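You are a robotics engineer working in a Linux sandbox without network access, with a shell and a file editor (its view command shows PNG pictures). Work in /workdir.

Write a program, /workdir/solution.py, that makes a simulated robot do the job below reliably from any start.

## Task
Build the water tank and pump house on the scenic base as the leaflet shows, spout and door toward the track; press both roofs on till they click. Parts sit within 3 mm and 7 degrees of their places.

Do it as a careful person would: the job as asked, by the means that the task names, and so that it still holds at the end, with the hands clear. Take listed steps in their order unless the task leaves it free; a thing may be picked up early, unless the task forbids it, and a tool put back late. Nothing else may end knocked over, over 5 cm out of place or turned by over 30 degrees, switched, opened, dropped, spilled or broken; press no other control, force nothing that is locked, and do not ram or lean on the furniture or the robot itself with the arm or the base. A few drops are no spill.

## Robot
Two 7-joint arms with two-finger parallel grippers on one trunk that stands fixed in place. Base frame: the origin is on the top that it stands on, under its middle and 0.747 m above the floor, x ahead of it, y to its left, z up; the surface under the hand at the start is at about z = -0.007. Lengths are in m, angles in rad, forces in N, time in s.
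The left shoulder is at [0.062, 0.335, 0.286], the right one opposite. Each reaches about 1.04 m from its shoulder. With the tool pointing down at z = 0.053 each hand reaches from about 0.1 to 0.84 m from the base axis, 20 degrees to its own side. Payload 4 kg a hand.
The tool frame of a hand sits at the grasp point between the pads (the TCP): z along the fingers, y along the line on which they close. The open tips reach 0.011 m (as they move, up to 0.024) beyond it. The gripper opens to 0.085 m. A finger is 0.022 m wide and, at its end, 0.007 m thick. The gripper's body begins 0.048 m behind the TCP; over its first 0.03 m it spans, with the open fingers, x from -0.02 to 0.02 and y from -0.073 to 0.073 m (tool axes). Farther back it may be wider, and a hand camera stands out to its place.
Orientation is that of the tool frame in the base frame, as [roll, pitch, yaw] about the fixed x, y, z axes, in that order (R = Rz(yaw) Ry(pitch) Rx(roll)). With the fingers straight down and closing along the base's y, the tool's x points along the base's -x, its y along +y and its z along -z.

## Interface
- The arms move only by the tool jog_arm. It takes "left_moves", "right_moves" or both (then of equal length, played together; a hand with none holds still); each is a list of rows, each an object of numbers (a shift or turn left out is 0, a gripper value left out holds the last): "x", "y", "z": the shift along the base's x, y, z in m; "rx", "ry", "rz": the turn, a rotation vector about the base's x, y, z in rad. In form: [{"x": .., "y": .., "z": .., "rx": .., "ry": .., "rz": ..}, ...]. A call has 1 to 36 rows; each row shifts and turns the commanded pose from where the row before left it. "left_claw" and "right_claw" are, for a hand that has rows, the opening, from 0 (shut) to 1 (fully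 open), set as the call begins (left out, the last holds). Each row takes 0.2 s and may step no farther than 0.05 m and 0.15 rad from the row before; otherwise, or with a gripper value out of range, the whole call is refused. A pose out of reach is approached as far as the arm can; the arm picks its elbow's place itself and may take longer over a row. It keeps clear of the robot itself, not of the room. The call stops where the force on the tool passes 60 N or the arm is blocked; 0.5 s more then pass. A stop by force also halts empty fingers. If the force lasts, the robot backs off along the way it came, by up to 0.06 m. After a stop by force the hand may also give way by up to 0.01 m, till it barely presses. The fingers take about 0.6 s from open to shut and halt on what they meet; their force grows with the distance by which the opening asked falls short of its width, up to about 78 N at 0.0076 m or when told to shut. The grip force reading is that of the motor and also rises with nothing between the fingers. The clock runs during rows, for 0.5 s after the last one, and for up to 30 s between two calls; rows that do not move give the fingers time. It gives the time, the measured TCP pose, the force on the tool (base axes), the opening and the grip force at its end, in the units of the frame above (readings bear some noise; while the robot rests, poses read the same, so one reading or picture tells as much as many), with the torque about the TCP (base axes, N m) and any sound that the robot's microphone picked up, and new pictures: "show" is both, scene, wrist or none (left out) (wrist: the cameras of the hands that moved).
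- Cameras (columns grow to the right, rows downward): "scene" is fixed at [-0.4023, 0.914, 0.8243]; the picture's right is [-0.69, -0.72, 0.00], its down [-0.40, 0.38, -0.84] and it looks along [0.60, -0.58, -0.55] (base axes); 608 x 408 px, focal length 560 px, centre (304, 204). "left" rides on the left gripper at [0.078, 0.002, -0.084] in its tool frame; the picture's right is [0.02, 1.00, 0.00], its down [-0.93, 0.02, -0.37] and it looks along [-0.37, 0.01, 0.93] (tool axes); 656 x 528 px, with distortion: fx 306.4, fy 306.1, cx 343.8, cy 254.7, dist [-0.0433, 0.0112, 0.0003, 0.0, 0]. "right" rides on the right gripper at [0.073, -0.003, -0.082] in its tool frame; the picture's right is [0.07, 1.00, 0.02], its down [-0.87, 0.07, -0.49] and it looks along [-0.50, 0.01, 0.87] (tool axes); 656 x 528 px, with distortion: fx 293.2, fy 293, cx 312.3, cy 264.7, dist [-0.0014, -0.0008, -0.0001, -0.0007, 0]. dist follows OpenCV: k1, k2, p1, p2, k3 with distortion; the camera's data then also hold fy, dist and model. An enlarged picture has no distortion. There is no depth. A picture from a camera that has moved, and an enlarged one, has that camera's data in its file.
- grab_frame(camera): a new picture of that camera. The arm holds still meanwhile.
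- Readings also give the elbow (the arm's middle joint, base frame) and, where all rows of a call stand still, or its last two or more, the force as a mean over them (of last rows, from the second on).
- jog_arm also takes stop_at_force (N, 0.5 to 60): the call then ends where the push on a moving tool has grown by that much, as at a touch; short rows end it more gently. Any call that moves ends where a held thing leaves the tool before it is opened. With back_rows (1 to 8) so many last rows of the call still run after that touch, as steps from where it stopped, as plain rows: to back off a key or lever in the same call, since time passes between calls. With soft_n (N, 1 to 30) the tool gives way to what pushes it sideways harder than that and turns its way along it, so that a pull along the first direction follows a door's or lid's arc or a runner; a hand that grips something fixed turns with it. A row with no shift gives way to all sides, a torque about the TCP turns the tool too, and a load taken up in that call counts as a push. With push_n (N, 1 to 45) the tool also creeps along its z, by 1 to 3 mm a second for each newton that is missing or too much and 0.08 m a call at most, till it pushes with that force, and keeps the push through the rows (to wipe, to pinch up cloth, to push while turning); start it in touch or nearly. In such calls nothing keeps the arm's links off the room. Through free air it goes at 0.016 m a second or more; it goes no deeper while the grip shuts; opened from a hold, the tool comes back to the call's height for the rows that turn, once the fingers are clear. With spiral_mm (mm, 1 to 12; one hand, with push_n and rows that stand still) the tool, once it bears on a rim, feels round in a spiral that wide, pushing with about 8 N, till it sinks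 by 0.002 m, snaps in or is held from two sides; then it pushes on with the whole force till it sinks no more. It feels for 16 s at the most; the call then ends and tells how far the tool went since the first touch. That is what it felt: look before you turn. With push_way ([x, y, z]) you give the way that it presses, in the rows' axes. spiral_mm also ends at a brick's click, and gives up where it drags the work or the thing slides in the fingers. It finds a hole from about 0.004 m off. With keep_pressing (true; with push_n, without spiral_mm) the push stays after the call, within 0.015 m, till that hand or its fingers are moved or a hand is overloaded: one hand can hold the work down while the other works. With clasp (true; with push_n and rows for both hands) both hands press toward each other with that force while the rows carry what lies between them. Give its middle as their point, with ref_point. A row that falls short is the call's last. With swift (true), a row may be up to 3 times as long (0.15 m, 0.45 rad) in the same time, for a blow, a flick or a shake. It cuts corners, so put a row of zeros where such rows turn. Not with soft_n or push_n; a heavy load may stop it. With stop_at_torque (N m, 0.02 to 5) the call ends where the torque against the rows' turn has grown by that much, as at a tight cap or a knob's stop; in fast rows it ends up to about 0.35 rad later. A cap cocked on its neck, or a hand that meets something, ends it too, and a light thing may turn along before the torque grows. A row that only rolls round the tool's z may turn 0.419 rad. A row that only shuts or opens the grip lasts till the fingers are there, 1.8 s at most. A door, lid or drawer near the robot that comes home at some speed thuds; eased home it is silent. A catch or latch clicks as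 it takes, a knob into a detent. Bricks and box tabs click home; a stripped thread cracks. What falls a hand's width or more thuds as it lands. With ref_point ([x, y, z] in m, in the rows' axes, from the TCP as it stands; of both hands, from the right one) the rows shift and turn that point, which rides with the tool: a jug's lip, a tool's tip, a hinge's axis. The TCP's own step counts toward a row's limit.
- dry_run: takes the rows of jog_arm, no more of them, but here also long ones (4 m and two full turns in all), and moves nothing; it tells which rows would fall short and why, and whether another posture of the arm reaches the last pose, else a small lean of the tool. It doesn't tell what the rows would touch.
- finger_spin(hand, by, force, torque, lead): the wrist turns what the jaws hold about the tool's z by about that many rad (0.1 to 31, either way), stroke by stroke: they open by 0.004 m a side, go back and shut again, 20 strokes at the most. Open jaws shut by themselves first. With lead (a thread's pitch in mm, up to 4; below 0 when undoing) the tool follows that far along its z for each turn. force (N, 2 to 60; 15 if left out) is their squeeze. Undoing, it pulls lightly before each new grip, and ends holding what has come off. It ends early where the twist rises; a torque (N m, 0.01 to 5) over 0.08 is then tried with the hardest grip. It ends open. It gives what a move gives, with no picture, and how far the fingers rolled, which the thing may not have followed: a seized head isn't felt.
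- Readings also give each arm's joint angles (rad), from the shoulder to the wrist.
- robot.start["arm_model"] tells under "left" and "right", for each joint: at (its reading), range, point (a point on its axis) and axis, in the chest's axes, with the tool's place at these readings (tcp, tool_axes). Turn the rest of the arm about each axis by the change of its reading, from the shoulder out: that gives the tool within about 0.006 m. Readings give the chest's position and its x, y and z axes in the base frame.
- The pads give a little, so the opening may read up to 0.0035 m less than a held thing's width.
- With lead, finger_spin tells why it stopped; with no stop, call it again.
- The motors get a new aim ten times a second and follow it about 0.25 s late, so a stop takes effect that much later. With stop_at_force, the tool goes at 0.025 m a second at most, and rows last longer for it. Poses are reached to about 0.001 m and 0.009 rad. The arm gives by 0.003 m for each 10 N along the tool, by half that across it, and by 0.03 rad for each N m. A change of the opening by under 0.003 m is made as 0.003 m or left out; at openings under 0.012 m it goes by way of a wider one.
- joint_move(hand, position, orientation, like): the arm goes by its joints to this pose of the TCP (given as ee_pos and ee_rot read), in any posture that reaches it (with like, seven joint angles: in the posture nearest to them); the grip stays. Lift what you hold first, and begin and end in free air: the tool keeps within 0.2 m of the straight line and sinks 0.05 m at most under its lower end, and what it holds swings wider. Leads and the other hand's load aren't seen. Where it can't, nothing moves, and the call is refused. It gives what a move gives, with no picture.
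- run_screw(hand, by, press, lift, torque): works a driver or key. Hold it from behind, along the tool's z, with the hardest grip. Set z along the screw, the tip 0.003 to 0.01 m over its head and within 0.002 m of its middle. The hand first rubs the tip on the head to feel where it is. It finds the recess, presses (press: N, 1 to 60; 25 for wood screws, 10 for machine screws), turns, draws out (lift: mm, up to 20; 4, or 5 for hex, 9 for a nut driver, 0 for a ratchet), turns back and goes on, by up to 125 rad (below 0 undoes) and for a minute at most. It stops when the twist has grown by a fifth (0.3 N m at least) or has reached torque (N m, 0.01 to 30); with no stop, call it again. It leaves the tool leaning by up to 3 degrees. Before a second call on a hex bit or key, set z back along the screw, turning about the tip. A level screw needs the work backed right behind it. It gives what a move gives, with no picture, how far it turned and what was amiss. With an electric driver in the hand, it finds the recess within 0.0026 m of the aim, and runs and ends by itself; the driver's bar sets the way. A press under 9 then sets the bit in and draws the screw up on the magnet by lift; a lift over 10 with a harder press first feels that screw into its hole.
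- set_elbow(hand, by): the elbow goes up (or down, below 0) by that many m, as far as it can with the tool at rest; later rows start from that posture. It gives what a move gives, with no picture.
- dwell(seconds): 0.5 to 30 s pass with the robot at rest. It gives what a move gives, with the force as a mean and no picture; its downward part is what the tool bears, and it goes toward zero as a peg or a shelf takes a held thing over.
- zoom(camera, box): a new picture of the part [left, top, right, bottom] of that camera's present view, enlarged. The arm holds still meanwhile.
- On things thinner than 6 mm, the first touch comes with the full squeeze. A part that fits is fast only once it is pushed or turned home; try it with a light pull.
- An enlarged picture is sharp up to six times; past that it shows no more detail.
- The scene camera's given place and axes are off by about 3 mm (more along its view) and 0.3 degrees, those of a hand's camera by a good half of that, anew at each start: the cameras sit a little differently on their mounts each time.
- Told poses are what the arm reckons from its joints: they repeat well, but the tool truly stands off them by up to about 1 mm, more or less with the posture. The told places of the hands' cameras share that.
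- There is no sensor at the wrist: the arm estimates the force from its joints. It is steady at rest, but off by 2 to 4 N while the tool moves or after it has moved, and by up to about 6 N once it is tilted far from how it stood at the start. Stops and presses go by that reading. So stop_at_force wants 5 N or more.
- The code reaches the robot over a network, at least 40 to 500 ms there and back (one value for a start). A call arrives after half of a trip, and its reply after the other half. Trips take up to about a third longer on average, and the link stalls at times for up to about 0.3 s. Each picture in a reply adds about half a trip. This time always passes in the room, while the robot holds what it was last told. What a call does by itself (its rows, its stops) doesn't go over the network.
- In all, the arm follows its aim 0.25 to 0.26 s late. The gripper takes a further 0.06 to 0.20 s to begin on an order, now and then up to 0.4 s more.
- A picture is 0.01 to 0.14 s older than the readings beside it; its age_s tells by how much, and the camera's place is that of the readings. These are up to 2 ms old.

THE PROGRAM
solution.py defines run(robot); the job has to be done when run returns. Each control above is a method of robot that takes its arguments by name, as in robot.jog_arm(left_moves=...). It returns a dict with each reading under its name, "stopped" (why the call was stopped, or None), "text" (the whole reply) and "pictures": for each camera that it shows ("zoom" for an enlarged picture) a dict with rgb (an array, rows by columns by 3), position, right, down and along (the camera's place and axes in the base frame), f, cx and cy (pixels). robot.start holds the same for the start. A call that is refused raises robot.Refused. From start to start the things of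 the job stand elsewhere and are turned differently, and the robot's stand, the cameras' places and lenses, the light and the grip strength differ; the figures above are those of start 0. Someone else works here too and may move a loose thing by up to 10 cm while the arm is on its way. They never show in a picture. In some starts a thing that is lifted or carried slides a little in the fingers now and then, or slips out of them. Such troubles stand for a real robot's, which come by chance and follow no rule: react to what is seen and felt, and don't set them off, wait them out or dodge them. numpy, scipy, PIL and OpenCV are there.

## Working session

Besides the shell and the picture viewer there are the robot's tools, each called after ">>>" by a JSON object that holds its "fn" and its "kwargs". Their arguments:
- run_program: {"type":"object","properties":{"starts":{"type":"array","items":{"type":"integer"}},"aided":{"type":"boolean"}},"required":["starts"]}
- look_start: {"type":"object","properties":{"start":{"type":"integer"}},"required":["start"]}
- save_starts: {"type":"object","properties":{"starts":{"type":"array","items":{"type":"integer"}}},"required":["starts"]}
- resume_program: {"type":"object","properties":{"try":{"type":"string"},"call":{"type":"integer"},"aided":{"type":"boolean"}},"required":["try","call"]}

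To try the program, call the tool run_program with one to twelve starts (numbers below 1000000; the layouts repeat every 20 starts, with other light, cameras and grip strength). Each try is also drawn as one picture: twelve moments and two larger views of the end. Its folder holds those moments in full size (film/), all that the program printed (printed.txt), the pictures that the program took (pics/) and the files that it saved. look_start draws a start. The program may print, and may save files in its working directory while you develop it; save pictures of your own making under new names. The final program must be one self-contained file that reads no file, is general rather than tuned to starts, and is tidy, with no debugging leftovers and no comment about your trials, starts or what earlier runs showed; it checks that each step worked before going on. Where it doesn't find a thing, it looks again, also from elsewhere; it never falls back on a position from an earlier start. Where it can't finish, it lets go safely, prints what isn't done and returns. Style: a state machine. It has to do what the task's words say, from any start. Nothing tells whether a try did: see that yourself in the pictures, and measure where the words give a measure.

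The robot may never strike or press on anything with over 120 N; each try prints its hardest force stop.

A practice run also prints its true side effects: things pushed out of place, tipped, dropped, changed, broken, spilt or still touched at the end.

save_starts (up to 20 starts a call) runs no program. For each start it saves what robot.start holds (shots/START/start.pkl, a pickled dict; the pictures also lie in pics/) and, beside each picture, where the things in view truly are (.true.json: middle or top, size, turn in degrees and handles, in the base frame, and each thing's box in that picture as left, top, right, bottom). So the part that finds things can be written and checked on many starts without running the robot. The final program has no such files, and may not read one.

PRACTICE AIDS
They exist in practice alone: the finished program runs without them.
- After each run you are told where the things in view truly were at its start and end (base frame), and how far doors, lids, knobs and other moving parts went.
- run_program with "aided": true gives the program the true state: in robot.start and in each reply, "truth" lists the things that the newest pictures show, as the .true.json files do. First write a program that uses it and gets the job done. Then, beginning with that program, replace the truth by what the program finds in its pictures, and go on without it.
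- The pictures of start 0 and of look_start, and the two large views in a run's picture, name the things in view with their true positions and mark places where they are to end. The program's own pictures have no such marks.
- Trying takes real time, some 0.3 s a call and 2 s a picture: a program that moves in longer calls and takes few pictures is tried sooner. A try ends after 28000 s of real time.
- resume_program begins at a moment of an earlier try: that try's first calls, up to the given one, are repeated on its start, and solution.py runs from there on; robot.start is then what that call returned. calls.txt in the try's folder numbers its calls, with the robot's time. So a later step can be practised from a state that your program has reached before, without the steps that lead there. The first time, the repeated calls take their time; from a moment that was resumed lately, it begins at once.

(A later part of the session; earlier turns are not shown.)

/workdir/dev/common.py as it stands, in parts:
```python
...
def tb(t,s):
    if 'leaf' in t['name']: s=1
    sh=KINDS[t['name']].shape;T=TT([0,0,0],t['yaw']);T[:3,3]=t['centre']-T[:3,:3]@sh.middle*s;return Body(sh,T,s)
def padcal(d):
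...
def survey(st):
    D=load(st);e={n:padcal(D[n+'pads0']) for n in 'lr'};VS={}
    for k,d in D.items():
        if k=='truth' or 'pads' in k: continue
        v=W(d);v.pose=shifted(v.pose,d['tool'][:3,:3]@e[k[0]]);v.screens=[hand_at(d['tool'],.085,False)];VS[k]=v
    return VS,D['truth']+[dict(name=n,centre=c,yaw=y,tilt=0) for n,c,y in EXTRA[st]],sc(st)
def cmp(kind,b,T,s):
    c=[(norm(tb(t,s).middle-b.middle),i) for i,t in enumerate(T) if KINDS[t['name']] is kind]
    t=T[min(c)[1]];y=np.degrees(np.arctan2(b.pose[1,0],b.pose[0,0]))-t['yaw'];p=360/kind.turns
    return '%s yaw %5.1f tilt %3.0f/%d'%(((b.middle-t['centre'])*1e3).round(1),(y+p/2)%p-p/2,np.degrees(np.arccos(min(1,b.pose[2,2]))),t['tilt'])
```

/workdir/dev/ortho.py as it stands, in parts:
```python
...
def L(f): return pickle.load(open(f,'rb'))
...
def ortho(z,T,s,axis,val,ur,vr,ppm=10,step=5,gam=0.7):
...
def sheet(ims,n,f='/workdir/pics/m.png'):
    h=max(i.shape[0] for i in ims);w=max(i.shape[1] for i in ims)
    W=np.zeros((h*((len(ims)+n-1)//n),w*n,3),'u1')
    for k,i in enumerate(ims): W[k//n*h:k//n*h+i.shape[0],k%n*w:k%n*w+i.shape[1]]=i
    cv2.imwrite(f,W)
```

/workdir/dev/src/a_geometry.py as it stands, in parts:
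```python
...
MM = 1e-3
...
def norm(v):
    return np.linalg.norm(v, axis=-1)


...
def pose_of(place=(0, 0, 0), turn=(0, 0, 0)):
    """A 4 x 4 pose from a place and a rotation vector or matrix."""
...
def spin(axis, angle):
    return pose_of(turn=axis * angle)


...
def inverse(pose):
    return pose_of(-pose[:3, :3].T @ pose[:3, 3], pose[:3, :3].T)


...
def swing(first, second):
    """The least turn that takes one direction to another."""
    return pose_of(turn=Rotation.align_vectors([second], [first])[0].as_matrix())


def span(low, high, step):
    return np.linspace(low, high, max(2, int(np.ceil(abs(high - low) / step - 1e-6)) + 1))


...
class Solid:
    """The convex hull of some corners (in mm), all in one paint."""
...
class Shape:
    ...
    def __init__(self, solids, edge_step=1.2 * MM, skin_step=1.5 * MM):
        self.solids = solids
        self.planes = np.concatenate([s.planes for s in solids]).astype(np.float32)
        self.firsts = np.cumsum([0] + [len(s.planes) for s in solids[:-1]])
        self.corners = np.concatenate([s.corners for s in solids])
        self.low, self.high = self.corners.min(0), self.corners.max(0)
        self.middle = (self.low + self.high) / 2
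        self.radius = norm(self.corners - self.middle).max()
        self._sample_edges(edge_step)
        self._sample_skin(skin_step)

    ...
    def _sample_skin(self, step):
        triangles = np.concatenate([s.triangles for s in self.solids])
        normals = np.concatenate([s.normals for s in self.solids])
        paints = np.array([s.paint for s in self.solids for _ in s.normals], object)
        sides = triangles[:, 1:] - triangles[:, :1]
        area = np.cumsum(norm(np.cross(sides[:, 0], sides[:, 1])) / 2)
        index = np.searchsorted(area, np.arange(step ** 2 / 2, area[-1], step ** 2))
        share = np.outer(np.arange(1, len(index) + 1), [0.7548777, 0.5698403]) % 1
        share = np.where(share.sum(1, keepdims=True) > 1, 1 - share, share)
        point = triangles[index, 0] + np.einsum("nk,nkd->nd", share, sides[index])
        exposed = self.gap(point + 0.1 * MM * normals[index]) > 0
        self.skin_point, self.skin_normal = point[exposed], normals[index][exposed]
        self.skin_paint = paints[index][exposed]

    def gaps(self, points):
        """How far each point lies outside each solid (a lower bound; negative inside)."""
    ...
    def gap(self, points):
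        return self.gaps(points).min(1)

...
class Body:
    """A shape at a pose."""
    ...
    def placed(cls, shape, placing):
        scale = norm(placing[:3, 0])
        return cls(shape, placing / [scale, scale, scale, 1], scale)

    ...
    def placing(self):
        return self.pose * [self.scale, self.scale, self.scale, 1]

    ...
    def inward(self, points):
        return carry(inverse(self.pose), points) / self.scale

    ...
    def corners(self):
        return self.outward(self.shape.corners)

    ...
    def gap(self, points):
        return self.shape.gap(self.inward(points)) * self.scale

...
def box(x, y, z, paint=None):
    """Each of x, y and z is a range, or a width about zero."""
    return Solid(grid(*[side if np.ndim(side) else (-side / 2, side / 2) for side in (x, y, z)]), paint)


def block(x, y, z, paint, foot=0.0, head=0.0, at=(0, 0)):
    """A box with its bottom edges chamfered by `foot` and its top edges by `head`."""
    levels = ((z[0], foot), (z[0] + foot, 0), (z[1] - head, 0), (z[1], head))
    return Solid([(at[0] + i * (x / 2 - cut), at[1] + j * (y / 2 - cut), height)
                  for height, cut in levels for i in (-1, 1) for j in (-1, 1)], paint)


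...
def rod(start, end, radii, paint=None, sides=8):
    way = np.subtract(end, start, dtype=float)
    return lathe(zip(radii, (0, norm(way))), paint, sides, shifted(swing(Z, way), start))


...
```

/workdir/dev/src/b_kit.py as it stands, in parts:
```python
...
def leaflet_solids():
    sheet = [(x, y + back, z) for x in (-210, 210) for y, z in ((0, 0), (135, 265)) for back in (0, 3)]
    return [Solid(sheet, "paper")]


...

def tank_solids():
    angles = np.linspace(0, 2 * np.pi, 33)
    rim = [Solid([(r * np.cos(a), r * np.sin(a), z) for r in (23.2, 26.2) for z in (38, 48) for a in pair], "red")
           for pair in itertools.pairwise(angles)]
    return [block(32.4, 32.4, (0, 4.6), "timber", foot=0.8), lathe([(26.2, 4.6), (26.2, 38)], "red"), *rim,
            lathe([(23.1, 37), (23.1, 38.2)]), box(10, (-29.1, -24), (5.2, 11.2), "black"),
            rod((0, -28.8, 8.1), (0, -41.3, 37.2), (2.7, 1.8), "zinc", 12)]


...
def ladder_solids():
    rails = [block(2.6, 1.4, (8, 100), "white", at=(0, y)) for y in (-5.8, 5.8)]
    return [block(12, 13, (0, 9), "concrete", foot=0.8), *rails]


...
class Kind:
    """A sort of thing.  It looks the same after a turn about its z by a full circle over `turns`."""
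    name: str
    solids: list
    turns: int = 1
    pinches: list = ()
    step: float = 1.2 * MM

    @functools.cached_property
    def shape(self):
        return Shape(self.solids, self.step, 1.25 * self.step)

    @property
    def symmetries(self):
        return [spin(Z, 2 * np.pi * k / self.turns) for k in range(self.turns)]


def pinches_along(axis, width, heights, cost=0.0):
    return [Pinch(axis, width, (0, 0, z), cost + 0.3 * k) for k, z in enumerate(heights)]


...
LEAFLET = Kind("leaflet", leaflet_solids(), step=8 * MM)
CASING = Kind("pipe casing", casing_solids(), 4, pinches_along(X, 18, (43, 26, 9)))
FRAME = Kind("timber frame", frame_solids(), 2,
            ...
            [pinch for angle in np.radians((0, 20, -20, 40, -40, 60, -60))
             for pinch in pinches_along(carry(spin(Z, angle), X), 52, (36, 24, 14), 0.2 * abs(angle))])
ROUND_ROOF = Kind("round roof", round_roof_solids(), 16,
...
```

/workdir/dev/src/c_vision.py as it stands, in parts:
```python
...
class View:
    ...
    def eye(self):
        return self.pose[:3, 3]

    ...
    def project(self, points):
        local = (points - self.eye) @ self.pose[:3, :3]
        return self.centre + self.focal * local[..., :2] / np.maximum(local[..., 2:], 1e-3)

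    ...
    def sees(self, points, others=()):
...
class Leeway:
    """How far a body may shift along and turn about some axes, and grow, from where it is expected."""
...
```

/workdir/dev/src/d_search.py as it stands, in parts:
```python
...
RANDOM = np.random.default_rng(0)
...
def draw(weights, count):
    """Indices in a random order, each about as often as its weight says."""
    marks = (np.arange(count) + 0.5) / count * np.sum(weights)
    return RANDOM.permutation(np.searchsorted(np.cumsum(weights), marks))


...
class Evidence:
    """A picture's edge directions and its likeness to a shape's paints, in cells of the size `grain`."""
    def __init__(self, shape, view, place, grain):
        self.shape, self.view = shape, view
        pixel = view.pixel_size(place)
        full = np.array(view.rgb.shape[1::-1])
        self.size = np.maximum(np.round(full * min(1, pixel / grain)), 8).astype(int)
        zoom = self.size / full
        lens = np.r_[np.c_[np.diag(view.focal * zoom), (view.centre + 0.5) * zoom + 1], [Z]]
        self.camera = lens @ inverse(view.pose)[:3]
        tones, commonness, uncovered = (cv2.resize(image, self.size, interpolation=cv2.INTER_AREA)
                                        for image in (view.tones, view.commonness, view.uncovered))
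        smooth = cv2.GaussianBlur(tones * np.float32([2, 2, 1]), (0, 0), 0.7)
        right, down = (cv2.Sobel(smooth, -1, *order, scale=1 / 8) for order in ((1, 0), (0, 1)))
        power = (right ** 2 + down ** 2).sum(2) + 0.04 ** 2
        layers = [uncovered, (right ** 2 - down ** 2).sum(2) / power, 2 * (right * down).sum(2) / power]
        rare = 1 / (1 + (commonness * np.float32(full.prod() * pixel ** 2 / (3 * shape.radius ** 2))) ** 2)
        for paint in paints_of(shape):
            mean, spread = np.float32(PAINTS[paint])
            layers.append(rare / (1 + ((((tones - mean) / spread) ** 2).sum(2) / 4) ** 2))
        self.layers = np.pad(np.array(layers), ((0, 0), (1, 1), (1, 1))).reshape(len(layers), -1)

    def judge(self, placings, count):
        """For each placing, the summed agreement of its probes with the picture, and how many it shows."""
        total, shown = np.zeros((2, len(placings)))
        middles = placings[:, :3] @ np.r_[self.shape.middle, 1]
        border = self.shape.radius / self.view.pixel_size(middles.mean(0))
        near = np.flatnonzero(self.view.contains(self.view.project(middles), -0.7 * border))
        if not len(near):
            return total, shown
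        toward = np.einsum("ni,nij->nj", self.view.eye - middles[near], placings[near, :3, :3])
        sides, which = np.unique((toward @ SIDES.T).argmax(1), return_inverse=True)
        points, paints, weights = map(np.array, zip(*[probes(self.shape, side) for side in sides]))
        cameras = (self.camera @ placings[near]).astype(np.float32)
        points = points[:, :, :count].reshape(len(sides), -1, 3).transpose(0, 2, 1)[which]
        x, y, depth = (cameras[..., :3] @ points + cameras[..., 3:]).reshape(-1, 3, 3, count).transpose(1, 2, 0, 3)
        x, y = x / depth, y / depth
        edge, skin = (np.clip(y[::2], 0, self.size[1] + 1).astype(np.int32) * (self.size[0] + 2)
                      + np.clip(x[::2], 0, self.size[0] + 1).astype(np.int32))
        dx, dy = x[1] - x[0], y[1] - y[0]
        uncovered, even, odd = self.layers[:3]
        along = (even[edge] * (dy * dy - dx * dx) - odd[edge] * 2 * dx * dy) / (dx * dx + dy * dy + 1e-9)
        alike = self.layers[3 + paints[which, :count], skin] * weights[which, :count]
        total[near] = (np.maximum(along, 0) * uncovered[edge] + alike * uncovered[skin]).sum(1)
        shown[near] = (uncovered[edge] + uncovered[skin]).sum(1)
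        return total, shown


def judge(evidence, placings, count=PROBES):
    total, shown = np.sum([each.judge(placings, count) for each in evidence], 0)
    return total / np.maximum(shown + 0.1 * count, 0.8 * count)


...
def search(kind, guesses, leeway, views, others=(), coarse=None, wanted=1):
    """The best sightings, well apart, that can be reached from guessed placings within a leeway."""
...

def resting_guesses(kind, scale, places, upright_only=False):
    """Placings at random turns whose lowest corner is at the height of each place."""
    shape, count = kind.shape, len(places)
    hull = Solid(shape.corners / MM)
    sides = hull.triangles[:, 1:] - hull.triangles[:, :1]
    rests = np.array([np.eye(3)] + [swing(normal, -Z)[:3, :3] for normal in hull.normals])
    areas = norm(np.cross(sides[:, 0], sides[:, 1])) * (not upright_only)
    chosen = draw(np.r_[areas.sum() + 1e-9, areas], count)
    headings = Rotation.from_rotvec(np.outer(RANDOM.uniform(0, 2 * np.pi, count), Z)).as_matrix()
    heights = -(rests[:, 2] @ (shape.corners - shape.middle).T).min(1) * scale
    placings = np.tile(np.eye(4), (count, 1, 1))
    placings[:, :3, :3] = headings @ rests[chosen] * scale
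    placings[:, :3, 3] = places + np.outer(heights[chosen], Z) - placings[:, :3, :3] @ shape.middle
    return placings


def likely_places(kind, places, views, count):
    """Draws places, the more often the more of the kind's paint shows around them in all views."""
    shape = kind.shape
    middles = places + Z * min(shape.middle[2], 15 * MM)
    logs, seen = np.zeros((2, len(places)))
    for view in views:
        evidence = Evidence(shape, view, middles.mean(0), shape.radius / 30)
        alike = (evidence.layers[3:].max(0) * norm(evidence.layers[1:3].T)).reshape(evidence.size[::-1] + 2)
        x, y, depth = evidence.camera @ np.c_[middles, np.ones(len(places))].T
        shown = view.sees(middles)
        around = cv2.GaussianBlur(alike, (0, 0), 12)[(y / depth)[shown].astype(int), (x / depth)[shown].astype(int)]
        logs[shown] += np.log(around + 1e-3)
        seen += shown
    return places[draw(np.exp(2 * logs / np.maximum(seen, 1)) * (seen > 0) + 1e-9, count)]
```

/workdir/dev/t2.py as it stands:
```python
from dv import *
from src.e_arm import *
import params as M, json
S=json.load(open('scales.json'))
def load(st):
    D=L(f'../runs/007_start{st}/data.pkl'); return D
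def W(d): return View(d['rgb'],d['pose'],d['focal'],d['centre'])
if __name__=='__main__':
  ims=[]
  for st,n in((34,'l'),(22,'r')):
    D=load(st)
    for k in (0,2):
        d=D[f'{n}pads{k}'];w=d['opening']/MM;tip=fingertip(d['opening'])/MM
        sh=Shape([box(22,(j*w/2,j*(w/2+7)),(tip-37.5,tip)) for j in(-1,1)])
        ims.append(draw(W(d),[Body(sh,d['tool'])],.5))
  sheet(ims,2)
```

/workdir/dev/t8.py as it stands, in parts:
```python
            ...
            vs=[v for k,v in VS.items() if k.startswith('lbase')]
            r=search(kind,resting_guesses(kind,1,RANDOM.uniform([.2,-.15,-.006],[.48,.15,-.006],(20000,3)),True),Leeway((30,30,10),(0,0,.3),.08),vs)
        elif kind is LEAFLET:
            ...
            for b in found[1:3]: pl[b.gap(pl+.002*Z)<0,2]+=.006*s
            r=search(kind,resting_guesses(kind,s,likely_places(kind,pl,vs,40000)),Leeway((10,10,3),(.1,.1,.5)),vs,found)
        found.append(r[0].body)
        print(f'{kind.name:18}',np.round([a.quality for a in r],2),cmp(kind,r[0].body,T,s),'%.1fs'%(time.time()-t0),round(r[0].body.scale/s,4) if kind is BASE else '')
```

View /workdir/pics/m.png

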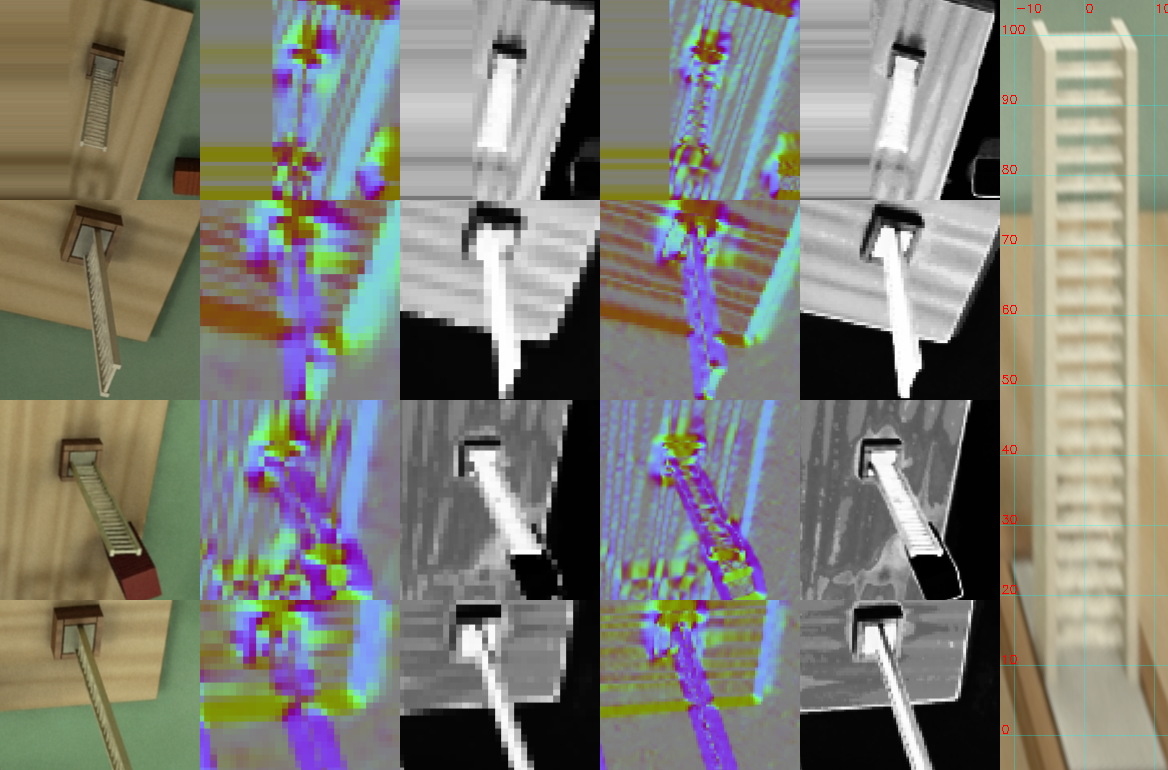

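```bash
cd /workdir/dev && python - <<'E'
s=open('src/b_kit.py').read()
s=s.replace('''    return [block(12, 13, (0, 9), "concrete", foot=0.8), *rails]''','''    return [block(12, 13, (0, 9), "concrete", foot=0.8), box(1.6, 11, (8, 98.6), "white"), *rails]''')
s=s.replace("((0, 0), (135, 265))","((-67.5, 0), (67.5, 265))")
open('src/b_kit.py','w').write(s)
s=open('src/a_geometry.py').read()
s=s.replace('''        self.low, self.high = self.corners.min(0), self.corners.max(0)
        self.middle = (self.low + self.high) / 2
''','''        self.middle = Z * (self.corners.min(0) + self.corners.max(0)) / 2
''').replace('''        self.skin_paint = paints[index][exposed]
''','''        self.skin_paint = paints[index][exposed]
        self.area = exposed.sum() * step ** 2
''')
open('src/a_geometry.py','w').write(s)
s=open('src/d_search.py').read()
s=s.replace("(3 * shape.radius ** 2)","(0.6 * shape.area)").replace("x, y = x / depth, y / depth","x, y = np.array([x, y]) / np.maximum(depth, 0.01)")
s=s.replace('''def likely_places''','''def lookalikes(kind, body):
    """Placings of a body turned about its middle in the ways that are easily taken for each other."""
    turns = [pose_of(turn=turn) for turn in Rotation.create_group("O").as_matrix()]
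    turns += [spin(Z, angle) for angle in np.arange(0, 2 * np.pi / kind.turns, 0.1)]
    about = pose_of(kind.shape.middle)
    return body.placing @ about @ np.array(turns) @ inverse(about)


def likely_places''')
open('src/d_search.py','w').write(s)
s=open('t8.py').read()
s=s.replace('''vs,found)
''','''vs,found)
            r=search(kind,lookalikes(kind,r[0].body),Leeway(1.5,.04),vs,found)
''')
open('t8.py','w').write(s)
E
export OMP_NUM_THREADS=1; (python t8.py 34 22 > /tmp/a.txt 2>&1 & python t8.py 30 45 > /tmp/b.txt 2>&1; wait); cat /tmp/a.txt /tmp/b.txt | grep -E 'ladder|water|chim|casing|plat|Err'
```

```text
water tank         [0.85 0.83 0.83] [-6.3  4.   0.1] yaw   0.0 tilt   0/0 4.0s 
pipe casing        [0.86 0.86 0.85] [ 0.4 -0.4 -0.5] yaw   0.4 tilt  90/90 3.3s 
tank platform      [0.79 0.78 0.78] [ 0.6 -0.3  0.7] yaw   0.1 tilt   7/7 3.4s 
ladder             [0.77 0.77 0.77] [ 1.2  0.2 -0.3] yaw  -0.0 tilt   0/0 3.4s 
chimney            [0.72 0.71 0.71] [-0.2 -0.1 -2. ] yaw  -0.1 tilt   6/0 3.9s 
water tank         [0.88 0.88 0.87] [ 0.6 -8.5 -1. ] yaw -50.0 tilt   0/0 4.2s 
pipe casing        [0.87 0.87 0.87] [ 0.1  0.7 -2.4] yaw  -0.1 tilt   0/0 2.6s 
tank platform      [0.77 0.77 0.77] [ 0.6  1.  -2.2] yaw   0.7 tilt   1/0 3.4s 
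ladder             [0.4  0.37 0.24] [  20.1 -129.   -50.4] yaw  88.2 tilt  91/0 2.2s 
chimney            [0.78] [ 0.8 -0.2 -2.4] yaw  -0.1 tilt   1/0 3.3s 
water tank         [0.83 0.83 0.81] [-5.4  6.6  0. ] yaw   0.8 tilt   0/0 5.1s 
pipe casing        [0.86 0.86 0.85] [-1.3 -0.2 -0.1] yaw   0.0 tilt   0/0 2.7s 
tank platform      [0.76 0.75 0.75] [0.2 0.  0.2] yaw  -0.1 tilt   7/7 4.2s 
ladder             [0.23 0.23 0.23] [  22.7 -151.4  -48.4] yaw  82.7 tilt  93/0 2.6s 
chimney            [0.82 0.82 0.81] [ 0.  -0.6 -0.5] yaw  -0.3 tilt   1/0 4.6s 
water tank         [0.8  0.8  0.78] [ 9.4  1.7 -1.3] yaw -50.5 tilt   1/0 4.5s 
pipe casing        [0.83 0.83 0.76] [ 0.   1.6 -0.7] yaw  -0.2 tilt   0/0 3.0s 
tank platform      [0.68 0.68 0.68] [ 0.7  0.1 -0.8] yaw  -0.1 tilt   0/0 3.6s 
ladder             [0.72 0.72 0.72] [-0.7  1.4 -1.9] yaw   1.1 tilt   0/0 2.7s 
chimney            [0.67 0.67 0.65] [-0.8 -0.3 -0.4] yaw   0.2 tilt   5/0 3.5s 
```

```bash
cd /workdir/dev && python - <<'E'
s=open('src/d_search.py').read()
a=s.index('def resting_guesses')
s=s[:a]+'''def resting_guesses(kind, scale, places, views, count=30000):
    """Placings that rest on some of the places, the more often the more of the kind's paint shows there."""
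    shape = kind.shape
    hull = Solid(shape.corners / MM)
    sides = hull.triangles[:, 1:] - hull.triangles[:, :1]
    areas = norm(np.cross(sides[:, 0], sides[:, 1])) * bool(kind.pinches)
    rests = np.array([np.eye(3)] + [swing(normal, -Z)[:3, :3] for normal in hull.normals])
    rest = draw(np.r_[areas.sum() + 1e-9, areas], len(places))
    middles = places - np.outer((rests[:, 2] @ (shape.corners - shape.middle).T).min(1)[rest] * scale, Z)
    logs, seen = np.zeros((2, len(places)))
    for view in views:
        evidence = Evidence(shape, view, middles.mean(0), np.sqrt(shape.area) / 60)
        alike = (evidence.layers[3:].max(0) * norm(evidence.layers[1:3].T)).reshape(evidence.size[::-1] + 2)
        shown = view.sees(middles)
        x, y, depth = evidence.camera @ np.c_[middles, np.ones(len(places))][shown].T
        logs[shown] += np.log(cv2.GaussianBlur(alike, (0, 0), 8)[np.int32(y / depth), np.int32(x / depth)] + 1e-3)
        seen += shown
    chosen = draw(np.exp(2 * logs / np.maximum(seen, 1)) * (seen > 0) + 1e-9, count)
    headings = Rotation.from_rotvec(np.outer(RANDOM.uniform(0, 2 * np.pi, count), Z)).as_matrix()
    placings = np.tile(np.eye(4), (count, 1, 1))
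    placings[:, :3, :3] = headings @ rests[rest[chosen]] * scale
    placings[:, :3, 3] = middles[chosen] - placings[:, :3, :3] @ shape.middle
    return placings


def lookalikes(body):
    """Placings of a body turned about its middle by right angles, which are easily taken for each other."""
    turns = np.array([pose_of(turn=turn) for turn in Rotation.create_group("O").as_matrix()])
    about = pose_of(body.shape.middle)
    return body.placing @ about @ turns @ inverse(about)


def turned_to_mark(kind, body, views):
    """The body in that one of its otherwise equal poses in which its mark shows."""
    placings = body.placing @ np.array(kind.mark_turns)
    evidence = [Evidence(kind.mark.shape, view, body.middle, 0.3 * MM) for view in views]
    merits = judge(evidence, placings) + 0.15 * placings[:, 2, 2]
    return Body.placed(body.shape, placings[merits.argmax()])
'''
open('src/d_search.py','w').write(s)
E
cat > t9.py <<'E'
from common import *
from ortho import ortho
ims=[]
for k in(0,2,3):
    v=V(f'../runs/004_start0/l0_{k}.pkl');z=L(f'../runs/004_start0/l0_{k}.pkl')
    b=search(CASING,tb([t for t in z['truth'] if 'casing' in t['name']][0],.9278).placing[None],Leeway(2,.005),[v])[0];e=b.body.inward(v.eye);print(b.quality,e)
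    i=abs(e[:2]).argmax();ims.append(ortho(z,b.body.pose,.9278,'xy'[i],9*np.sign(e[i]),(-12,12),(-2,54),ppm=9,step=5,gam=.5))
VS,T,s=survey(34);t=[t for t in T if 'casing' in t['name']][0]
v=VS['lside0_1'];c=v.project(np.array(t['centre']));ims.append(cv2.resize(cv2.getRectSubPix(v.rgb[...,::-1].copy(),(126,126),tuple(c)),(300,300)))
sheet(ims,4)
E
python t9.py
```

```text
0.9336830859969912 [0.002 0.096 0.262]
0.9207174810669204 [0.049 0.042 0.264]
0.9202365864027486 [-0.042  0.089  0.283]
pads [ 2.096 -0.731  1.984] 0.73
pads [-0.656 -1.684 -0.317] 0.8
```

View /workdir/pics/m.png

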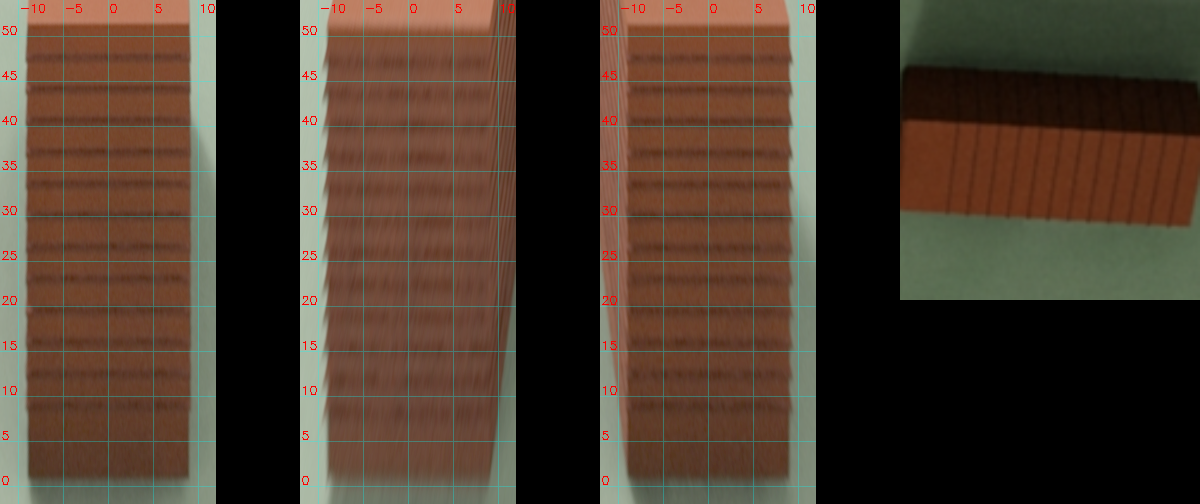

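```bash
cd /workdir/dev && python - <<'E'
s=open('src/b_kit.py').read()
s=s.replace('''def tank_solids():''','''def spout_solids():
    return [box(10, (-29.1, -24), (5.2, 11.2), "black"),
            rod((0, -28.8, 8.1), (0, -41.3, 37.2), (2.7, 1.8), "zinc", 12)]


def tank_solids():''').replace('''(23.1, 38.2)]), box(10, (-29.1, -24), (5.2, 11.2), "black"),
            rod((0, -28.8, 8.1), (0, -41.3, 37.2), (2.7, 1.8), "zinc", 12)]''','''(23.1, 38.2)]), *spout_solids()]''')
s=s.replace('''    """A sort of thing.  It looks the same after a turn about its z by a full circle over `turns`."""''','''    """A sort of thing.  It looks the same after a turn about its z by a full circle over `turns`.

    After one of `mark_turns` it looks the same but for a small `mark`.
    """''').replace('''    step: float = 1.2 * MM
''','''    step: float = 1.2 * MM
    mark: "Kind" = None
    mark_turns: list = ()
''')
s=s.replace('''pinches_along(X, 18, (43, 26, 9)))''','''pinches_along(X, 18, (43, 26, 9)),
              mark=Kind("top rib", [box(18.3, 18.3, (47.1, 47.4), "red")]),
              mark_turns=[pose_of(), pose_of(51.4 * MM * Z, np.pi * X)])''')
s=s.replace('''0.2 * abs(angle))])''','''0.2 * abs(angle))],
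            mark=Kind("spout", spout_solids()), mark_turns=[spin(Z, angle) for angle in span(-np.pi, np.pi, 0.01)])''')
open('src/b_kit.py','w').write(s)
s=open('t8.py').read()
s=s.replace(',True),Leeway',',vs,20000),Leeway').replace("resting_guesses(kind,s,likely_places(kind,pl,vs,40000))","resting_guesses(kind,s,pl[found[0].gap(pl+.002*Z)>0],vs)")
s=s.replace('''lookalikes(kind,r[0].body),Leeway(1.5,.04),vs,found)
''','''lookalikes(r[0].body),Leeway(1.5,.04),vs,found)
            if kind.mark: r=search(kind,turned_to_mark(kind,r[0].body,vs).placing[None],Leeway(.5,.02),vs,found)
''')
open('t8.py','w').write(s)
s=open('common.py').read()
s=s.replace("T[:3,:3]@sh.middle*s","T[:3,:3]@(sh.corners.min(0)+sh.corners.max(0))/2*s").replace("(b.middle-t['centre'])","(b.middle-tb(t,s).middle)")
open('common.py','w').write(s)
E
export OMP_NUM_THREADS=1; (python t8.py 34 22 > /tmp/a.txt 2>&1 & python t8.py 30 45 > /tmp/b.txt 2>&1; wait); cat /tmp/a.txt /tmp/b.txt | grep -E 'ladder|water|base|board|Err|\[0\.[0-5]'
```

```text
scenic base        [0.76] [ 0.9 -0.7 -1.6] yaw   0.0 tilt   0/0 1.4s 0.9994
tank parts board   [0.7  0.7  0.49] [ 1.4  0.5 -0.6] yaw  -0.0 tilt   0/0 1.9s 
house parts board  [0.7 0.7 0.5] [ 0.6 -0.5 -2. ] yaw   0.0 tilt   0/0 1.9s 
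water tank         [0.86 0.86 0.86] [0.7 0.3 0.1] yaw   0.0 tilt   0/0 6.7s 
ladder             [0.75 0.75 0.75] [ 1.2  0.2 -0.3] yaw  -0.0 tilt   0/0 3.8s 
scenic base        [0.78 0.69 0.49] [-0.1  1.1 -0.6] yaw  -0.1 tilt   0/0 1.9s 1.0007
tank parts board   [0.63 0.63 0.43] [ 0.1  1.3 -1.9] yaw  -0.1 tilt   0/0 1.6s 
house parts board  [0.68 0.53 0.41] [ 0.2  0.6 -3.2] yaw   0.3 tilt   0/0 1.6s 
leaflet            [0.53 0.43 0.33] [ 210.8 -281.5    0.6] yaw -178.3 tilt   0/0 0.5s 
water tank         [0.88 0.88 0.88] [ 0.6  0.1 -1. ] yaw   0.2 tilt   0/0 6.6s 
ladder             [0.22 0.22 0.21] [  27.1 -170.1  -53.5] yaw -86.9 tilt  92/0 1.9s 
scenic base        [0.78] [ 0.4 -0.2 -0.3] yaw   0.0 tilt   0/0 1.5s 0.9975
tank parts board   [0.69 0.48 0.45] [-0.4  0.1 -0.6] yaw  -0.2 tilt   0/0 2.0s 
house parts board  [0.74 0.74 0.48] [ 0.4  0.  -1.3] yaw   0.4 tilt   0/0 1.9s 
water tank         [0.81] [-0.7  0.5  0. ] yaw   0.6 tilt   0/0 7.7s 
tank platform      [0.76 0.76 0.75] [0.2 0.  0.2] yaw  -0.1 tilt   7/7 4.5s 
ladder             [0.76 0.76 0.76] [ 0.2 -1.2  1. ] yaw   0.3 tilt   0/0 3.0s 
scenic base        [0.75] [-0.7  0.9 -0.5] yaw  -0.1 tilt   0/0 1.0s 1.0057
tank parts board   [0.65 0.46] [ 0.5  1.  -1.8] yaw   0.2 tilt   0/0 1.5s 
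house parts board  [0.67 0.44 0.44] [-0.4 -1.  -2.4] yaw   0.2 tilt   0/0 1.8s 
water tank         [0.77 0.77 0.77] [ 1.2  0.5 -1.3] yaw  -0.7 tilt   1/0 6.9s 
ladder             [0.73 0.73 0.72] [-0.7  1.4 -1.9] yaw   1.1 tilt   0/0 2.6s 
```

```bash
cd /workdir && ls dev dev/src && wc -l dev/src/*.py && cat dev/src/a_geometry.py
```

```text
dev:
build.py
cal_base.py
cal_parts.py
common.py
dv.py
mock0.py
mont.py
ortho.py
params.py
scales.json
src
t1.py
t2.py
t3.py
t4.py
t5.py
t6.py
t7.py
t8.py
t9.py
x1.py
xlib.py

dev/src:
a_geometry.py
b_kit.py
c_vision.py
d_search.py
e_arm.py
  249 dev/src/a_geometry.py
  196 dev/src/b_kit.py
  186 dev/src/c_vision.py
  202 dev/src/d_search.py
  170 dev/src/e_arm.py
 1003 total
"""Builds the water stop kit: the water tank and the pump house on the scenic base.

Every part has a solid model.  The hand cameras find the parts by colour and outline and fit the
models to their edges.  A planner picks a grip that is clear at both ends of the way, and each part
is measured in the fingers against the base before it goes into its seat.  `Build` at the end of the
file is the state machine that leads through the leaflet's steps.
"""
import functools
import itertools
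from dataclasses import dataclass, field

import cv2
import numpy as np
from scipy import ndimage
from scipy.spatial import ConvexHull
from scipy.spatial.transform import Rotation

MM = 1e-3
X, Y, Z = np.eye(3)


# ---------------------------------------------------------------------------------------------
# Poses and solids
# ---------------------------------------------------------------------------------------------

def norm(v):
    return np.linalg.norm(v, axis=-1)


def unit(v):
    return v / np.maximum(norm(v), 1e-12)[..., None]


def pose_of(place=(0, 0, 0), turn=(0, 0, 0)):
    """A 4 x 4 pose from a place and a rotation vector or matrix."""
    pose = np.eye(4)
    turn = np.asarray(turn, float)
    pose[:3, :3] = turn if turn.ndim == 2 else Rotation.from_rotvec(turn).as_matrix()
    pose[:3, 3] = place
    return pose


def spin(axis, angle):
    return pose_of(turn=axis * angle)


def shifted(pose, by):
    return pose_of(by) @ pose


def inverse(pose):
    return pose_of(-pose[:3, :3].T @ pose[:3, 3], pose[:3, :3].T)


def carry(pose, points):
    return np.asarray(points) @ pose[:3, :3].T + pose[:3, 3]


def turn_between(first, second):
    return Rotation.from_matrix(second[:3, :3] @ first[:3, :3].T).as_rotvec()


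def swing(first, second):
    """The least turn that takes one direction to another."""
    return pose_of(turn=Rotation.align_vectors([second], [first])[0].as_matrix())


def span(low, high, step):
    return np.linspace(low, high, max(2, int(np.ceil(abs(high - low) / step - 1e-6)) + 1))


def grid(*axes):
    return np.stack(np.meshgrid(*axes, indexing="ij"), -1).reshape(-1, len(axes))


class Solid:
    """The convex hull of some corners (in mm), all in one paint."""

    def __init__(self, corners, paint=None):
        hull = ConvexHull(np.asarray(corners, float))
        alike = np.abs(hull.equations[:, None] - hull.equations[None]).max(-1) < 1e-4
        first, face = np.unique(alike.argmax(1), return_inverse=True)
        points = hull.points * MM
        self.paint = paint
        self.corners = points[hull.vertices]
        self.middle = self.corners.mean(0)
        self.radius = norm(self.corners - self.middle).max()
        self.planes = hull.equations[first] * [1, 1, 1, MM]
        self.triangles = points[hull.simplices]
        self.normals = hull.equations[:, :3]
        self.edges = [(*points[np.delete(hull.simplices[i], k)], self.normals[i], self.normals[j])
                      for i, row in enumerate(hull.neighbors) for k, j in enumerate(row)
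                      if face[i] < face[j]]


class Shape:
    """A union of solids, with sample points on its edges and on its skin."""

    def __init__(self, solids, edge_step=1.2 * MM, skin_step=1.5 * MM):
        self.solids = solids
        self.planes = np.concatenate([s.planes for s in solids]).astype(np.float32)
        self.firsts = np.cumsum([0] + [len(s.planes) for s in solids[:-1]])
        self.corners = np.concatenate([s.corners for s in solids])
        self.middle = Z * (self.corners.min(0) + self.corners.max(0)) / 2
        self.radius = norm(self.corners - self.middle).max()
        self._sample_edges(edge_step)
        self._sample_skin(skin_step)

    def _sample_edges(self, step):
        rows, paints, lengths = [], [], []
        for solid in self.solids:
            for start, end, left, right in solid.edges:
                count = int(np.clip(np.ceil(norm(end - start) / step), 1, 60))
                rows += [(start + (end - start) * (k + 0.5) / count, unit(end - start), left, right)
                         for k in range(count)]
                paints += [solid.paint] * count
                lengths += [norm(end - start) / count] * count
        point, way, left, right = np.array(rows).transpose(1, 0, 2)
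        out, across = unit(left + right), unit(left - right)
        inside = np.array([self.gaps(point + 0.05 * MM * probe) < 0 for probe in (out, across, -across)])
        same_paint = np.array(paints)[:, None] == np.array([s.paint for s in self.solids])
        exposed = ~(inside & same_paint).any((0, 2)) & ~inside.any(2).all(0)
        self.edge_point, self.edge_way = point[exposed], way[exposed]
        self.edge_left, self.edge_right = left[exposed], right[exposed]
        self.edge_length = np.array(lengths)[exposed]
        self.edge_sharp = (self.edge_left * self.edge_right).sum(1) < np.cos(0.6)

    def _sample_skin(self, step):
        triangles = np.concatenate([s.triangles for s in self.solids])
        normals = np.concatenate([s.normals for s in self.solids])
        paints = np.array([s.paint for s in self.solids for _ in s.normals], object)
        sides = triangles[:, 1:] - triangles[:, :1]
        area = np.cumsum(norm(np.cross(sides[:, 0], sides[:, 1])) / 2)
        index = np.searchsorted(area, np.arange(step ** 2 / 2, area[-1], step ** 2))
        share = np.outer(np.arange(1, len(index) + 1), [0.7548777, 0.5698403]) % 1
        share = np.where(share.sum(1, keepdims=True) > 1, 1 - share, share)
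        point = triangles[index, 0] + np.einsum("nk,nkd->nd", share, sides[index])
        exposed = self.gap(point + 0.1 * MM * normals[index]) > 0
        self.skin_point, self.skin_normal = point[exposed], normals[index][exposed]
        self.skin_paint = paints[index][exposed]
        self.area = exposed.sum() * step ** 2

    def gaps(self, points):
        """How far each point lies outside each solid (a lower bound; negative inside)."""
        heights = self.planes[:, :3] @ points.astype(np.float32).T + self.planes[:, 3:]
        return np.stack([block.max(0) for block in np.split(heights, self.firsts[1:])], 1)

    def gap(self, points):
        return self.gaps(points).min(1)

    def hides(self, eye, points):
        """Which points cannot be seen from the eye because the shape is in the way."""
        hidden = np.zeros(len(points), bool)
        sights = unit(points - eye)
        for solid in self.solids:
            toward = solid.middle - eye
            maybe = np.flatnonzero((toward @ toward - (sights @ toward) ** 2 < solid.radius ** 2) & ~hidden)
            if not len(maybe):
                continue
            normal, offset = solid.planes[:, :3], solid.planes[:, 3:] + 0.02 * MM
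            at_point = normal @ (points[maybe] - 0.15 * MM * sights[maybe]).T + offset
            at_eye = normal @ eye[:, None] + offset
            crossing = at_point / (at_point - at_eye + 1e-15)
            enter, leave = np.where(at_point > 0, crossing, 0).max(0), np.where(at_eye > 0, crossing, 1).min(0)
            hidden[maybe] = (enter < leave) & ~((at_point > 0) & (at_eye > 0)).any(0)
        return hidden


@dataclass(eq=False)
class Body:
    """A shape at a pose."""
    shape: Shape
    pose: np.ndarray
    scale: float = 1.0

    @classmethod
    def placed(cls, shape, placing):
        scale = norm(placing[:3, 0])
        return cls(shape, placing / [scale, scale, scale, 1], scale)

    @property
    def placing(self):
        return self.pose * [self.scale, self.scale, self.scale, 1]

    def at(self, pose):
        return Body(self.shape, pose, self.scale)

    def outward(self, points):
        return carry(self.pose, np.asarray(points) * self.scale)

    def inward(self, points):
        return carry(inverse(self.pose), points) / self.scale

    @property
    def middle(self):
        return self.outward(self.shape.middle)

    @property
    def corners(self):
        return self.outward(self.shape.corners)

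    @property
    def radius(self):
        return self.shape.radius * self.scale

    @property
    def cloud(self):
        return self.outward(np.concatenate([self.shape.edge_point[self.shape.edge_sharp],
                                            self.shape.skin_point[::2]]))

    def gap(self, points):
        return self.shape.gap(self.inward(points)) * self.scale

    def hides(self, eye, points):
        return self.shape.hides(self.inward(eye), self.inward(points))


def box(x, y, z, paint=None):
    """Each of x, y and z is a range, or a width about zero."""
    return Solid(grid(*[side if np.ndim(side) else (-side / 2, side / 2) for side in (x, y, z)]), paint)


def block(x, y, z, paint, foot=0.0, head=0.0, at=(0, 0)):
    """A box with its bottom edges chamfered by `foot` and its top edges by `head`."""
    levels = ((z[0], foot), (z[0] + foot, 0), (z[1] - head, 0), (z[1], head))
    return Solid([(at[0] + i * (x / 2 - cut), at[1] + j * (y / 2 - cut), height)
                  for height, cut in levels for i in (-1, 1) for j in (-1, 1)], paint)


def lathe(profile, paint=None, sides=32, pose=np.eye(4)):
    """A round solid from (radius, height) pairs."""
    angles = np.arange(sides) * 2 * np.pi / sides
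    return Solid(carry(pose, [(r * np.cos(a), r * np.sin(a), z) for r, z in profile for a in angles]), paint)


def rod(start, end, radii, paint=None, sides=8):
    way = np.subtract(end, start, dtype=float)
    return lathe(zip(radii, (0, norm(way))), paint, sides, shifted(swing(Z, way), start))


def socket(x, y, wall, z, lead, paint, at=(0, 0)):
    """Four walls, x by y outside, with a lead-in on the inner side at the height z[1]."""
    sunk = z[1] - np.sign(z[1] - z[0]) * lead
    section = ((0, z[0]), (0, z[1]), (wall - lead, z[1]), (wall, sunk), (wall, z[0]))
    walls = []
    for side in (-1, 1):
        walls.append([(side * (x / 2 - d), end * y / 2, h) for d, h in section for end in (-1, 1)])
        walls.append([(end * (x / 2 - wall), side * (y / 2 - d), h) for d, h in section for end in (-1, 1)])
    return [Solid(np.add(corners, (*at, 0)), paint) for corners in walls]
```

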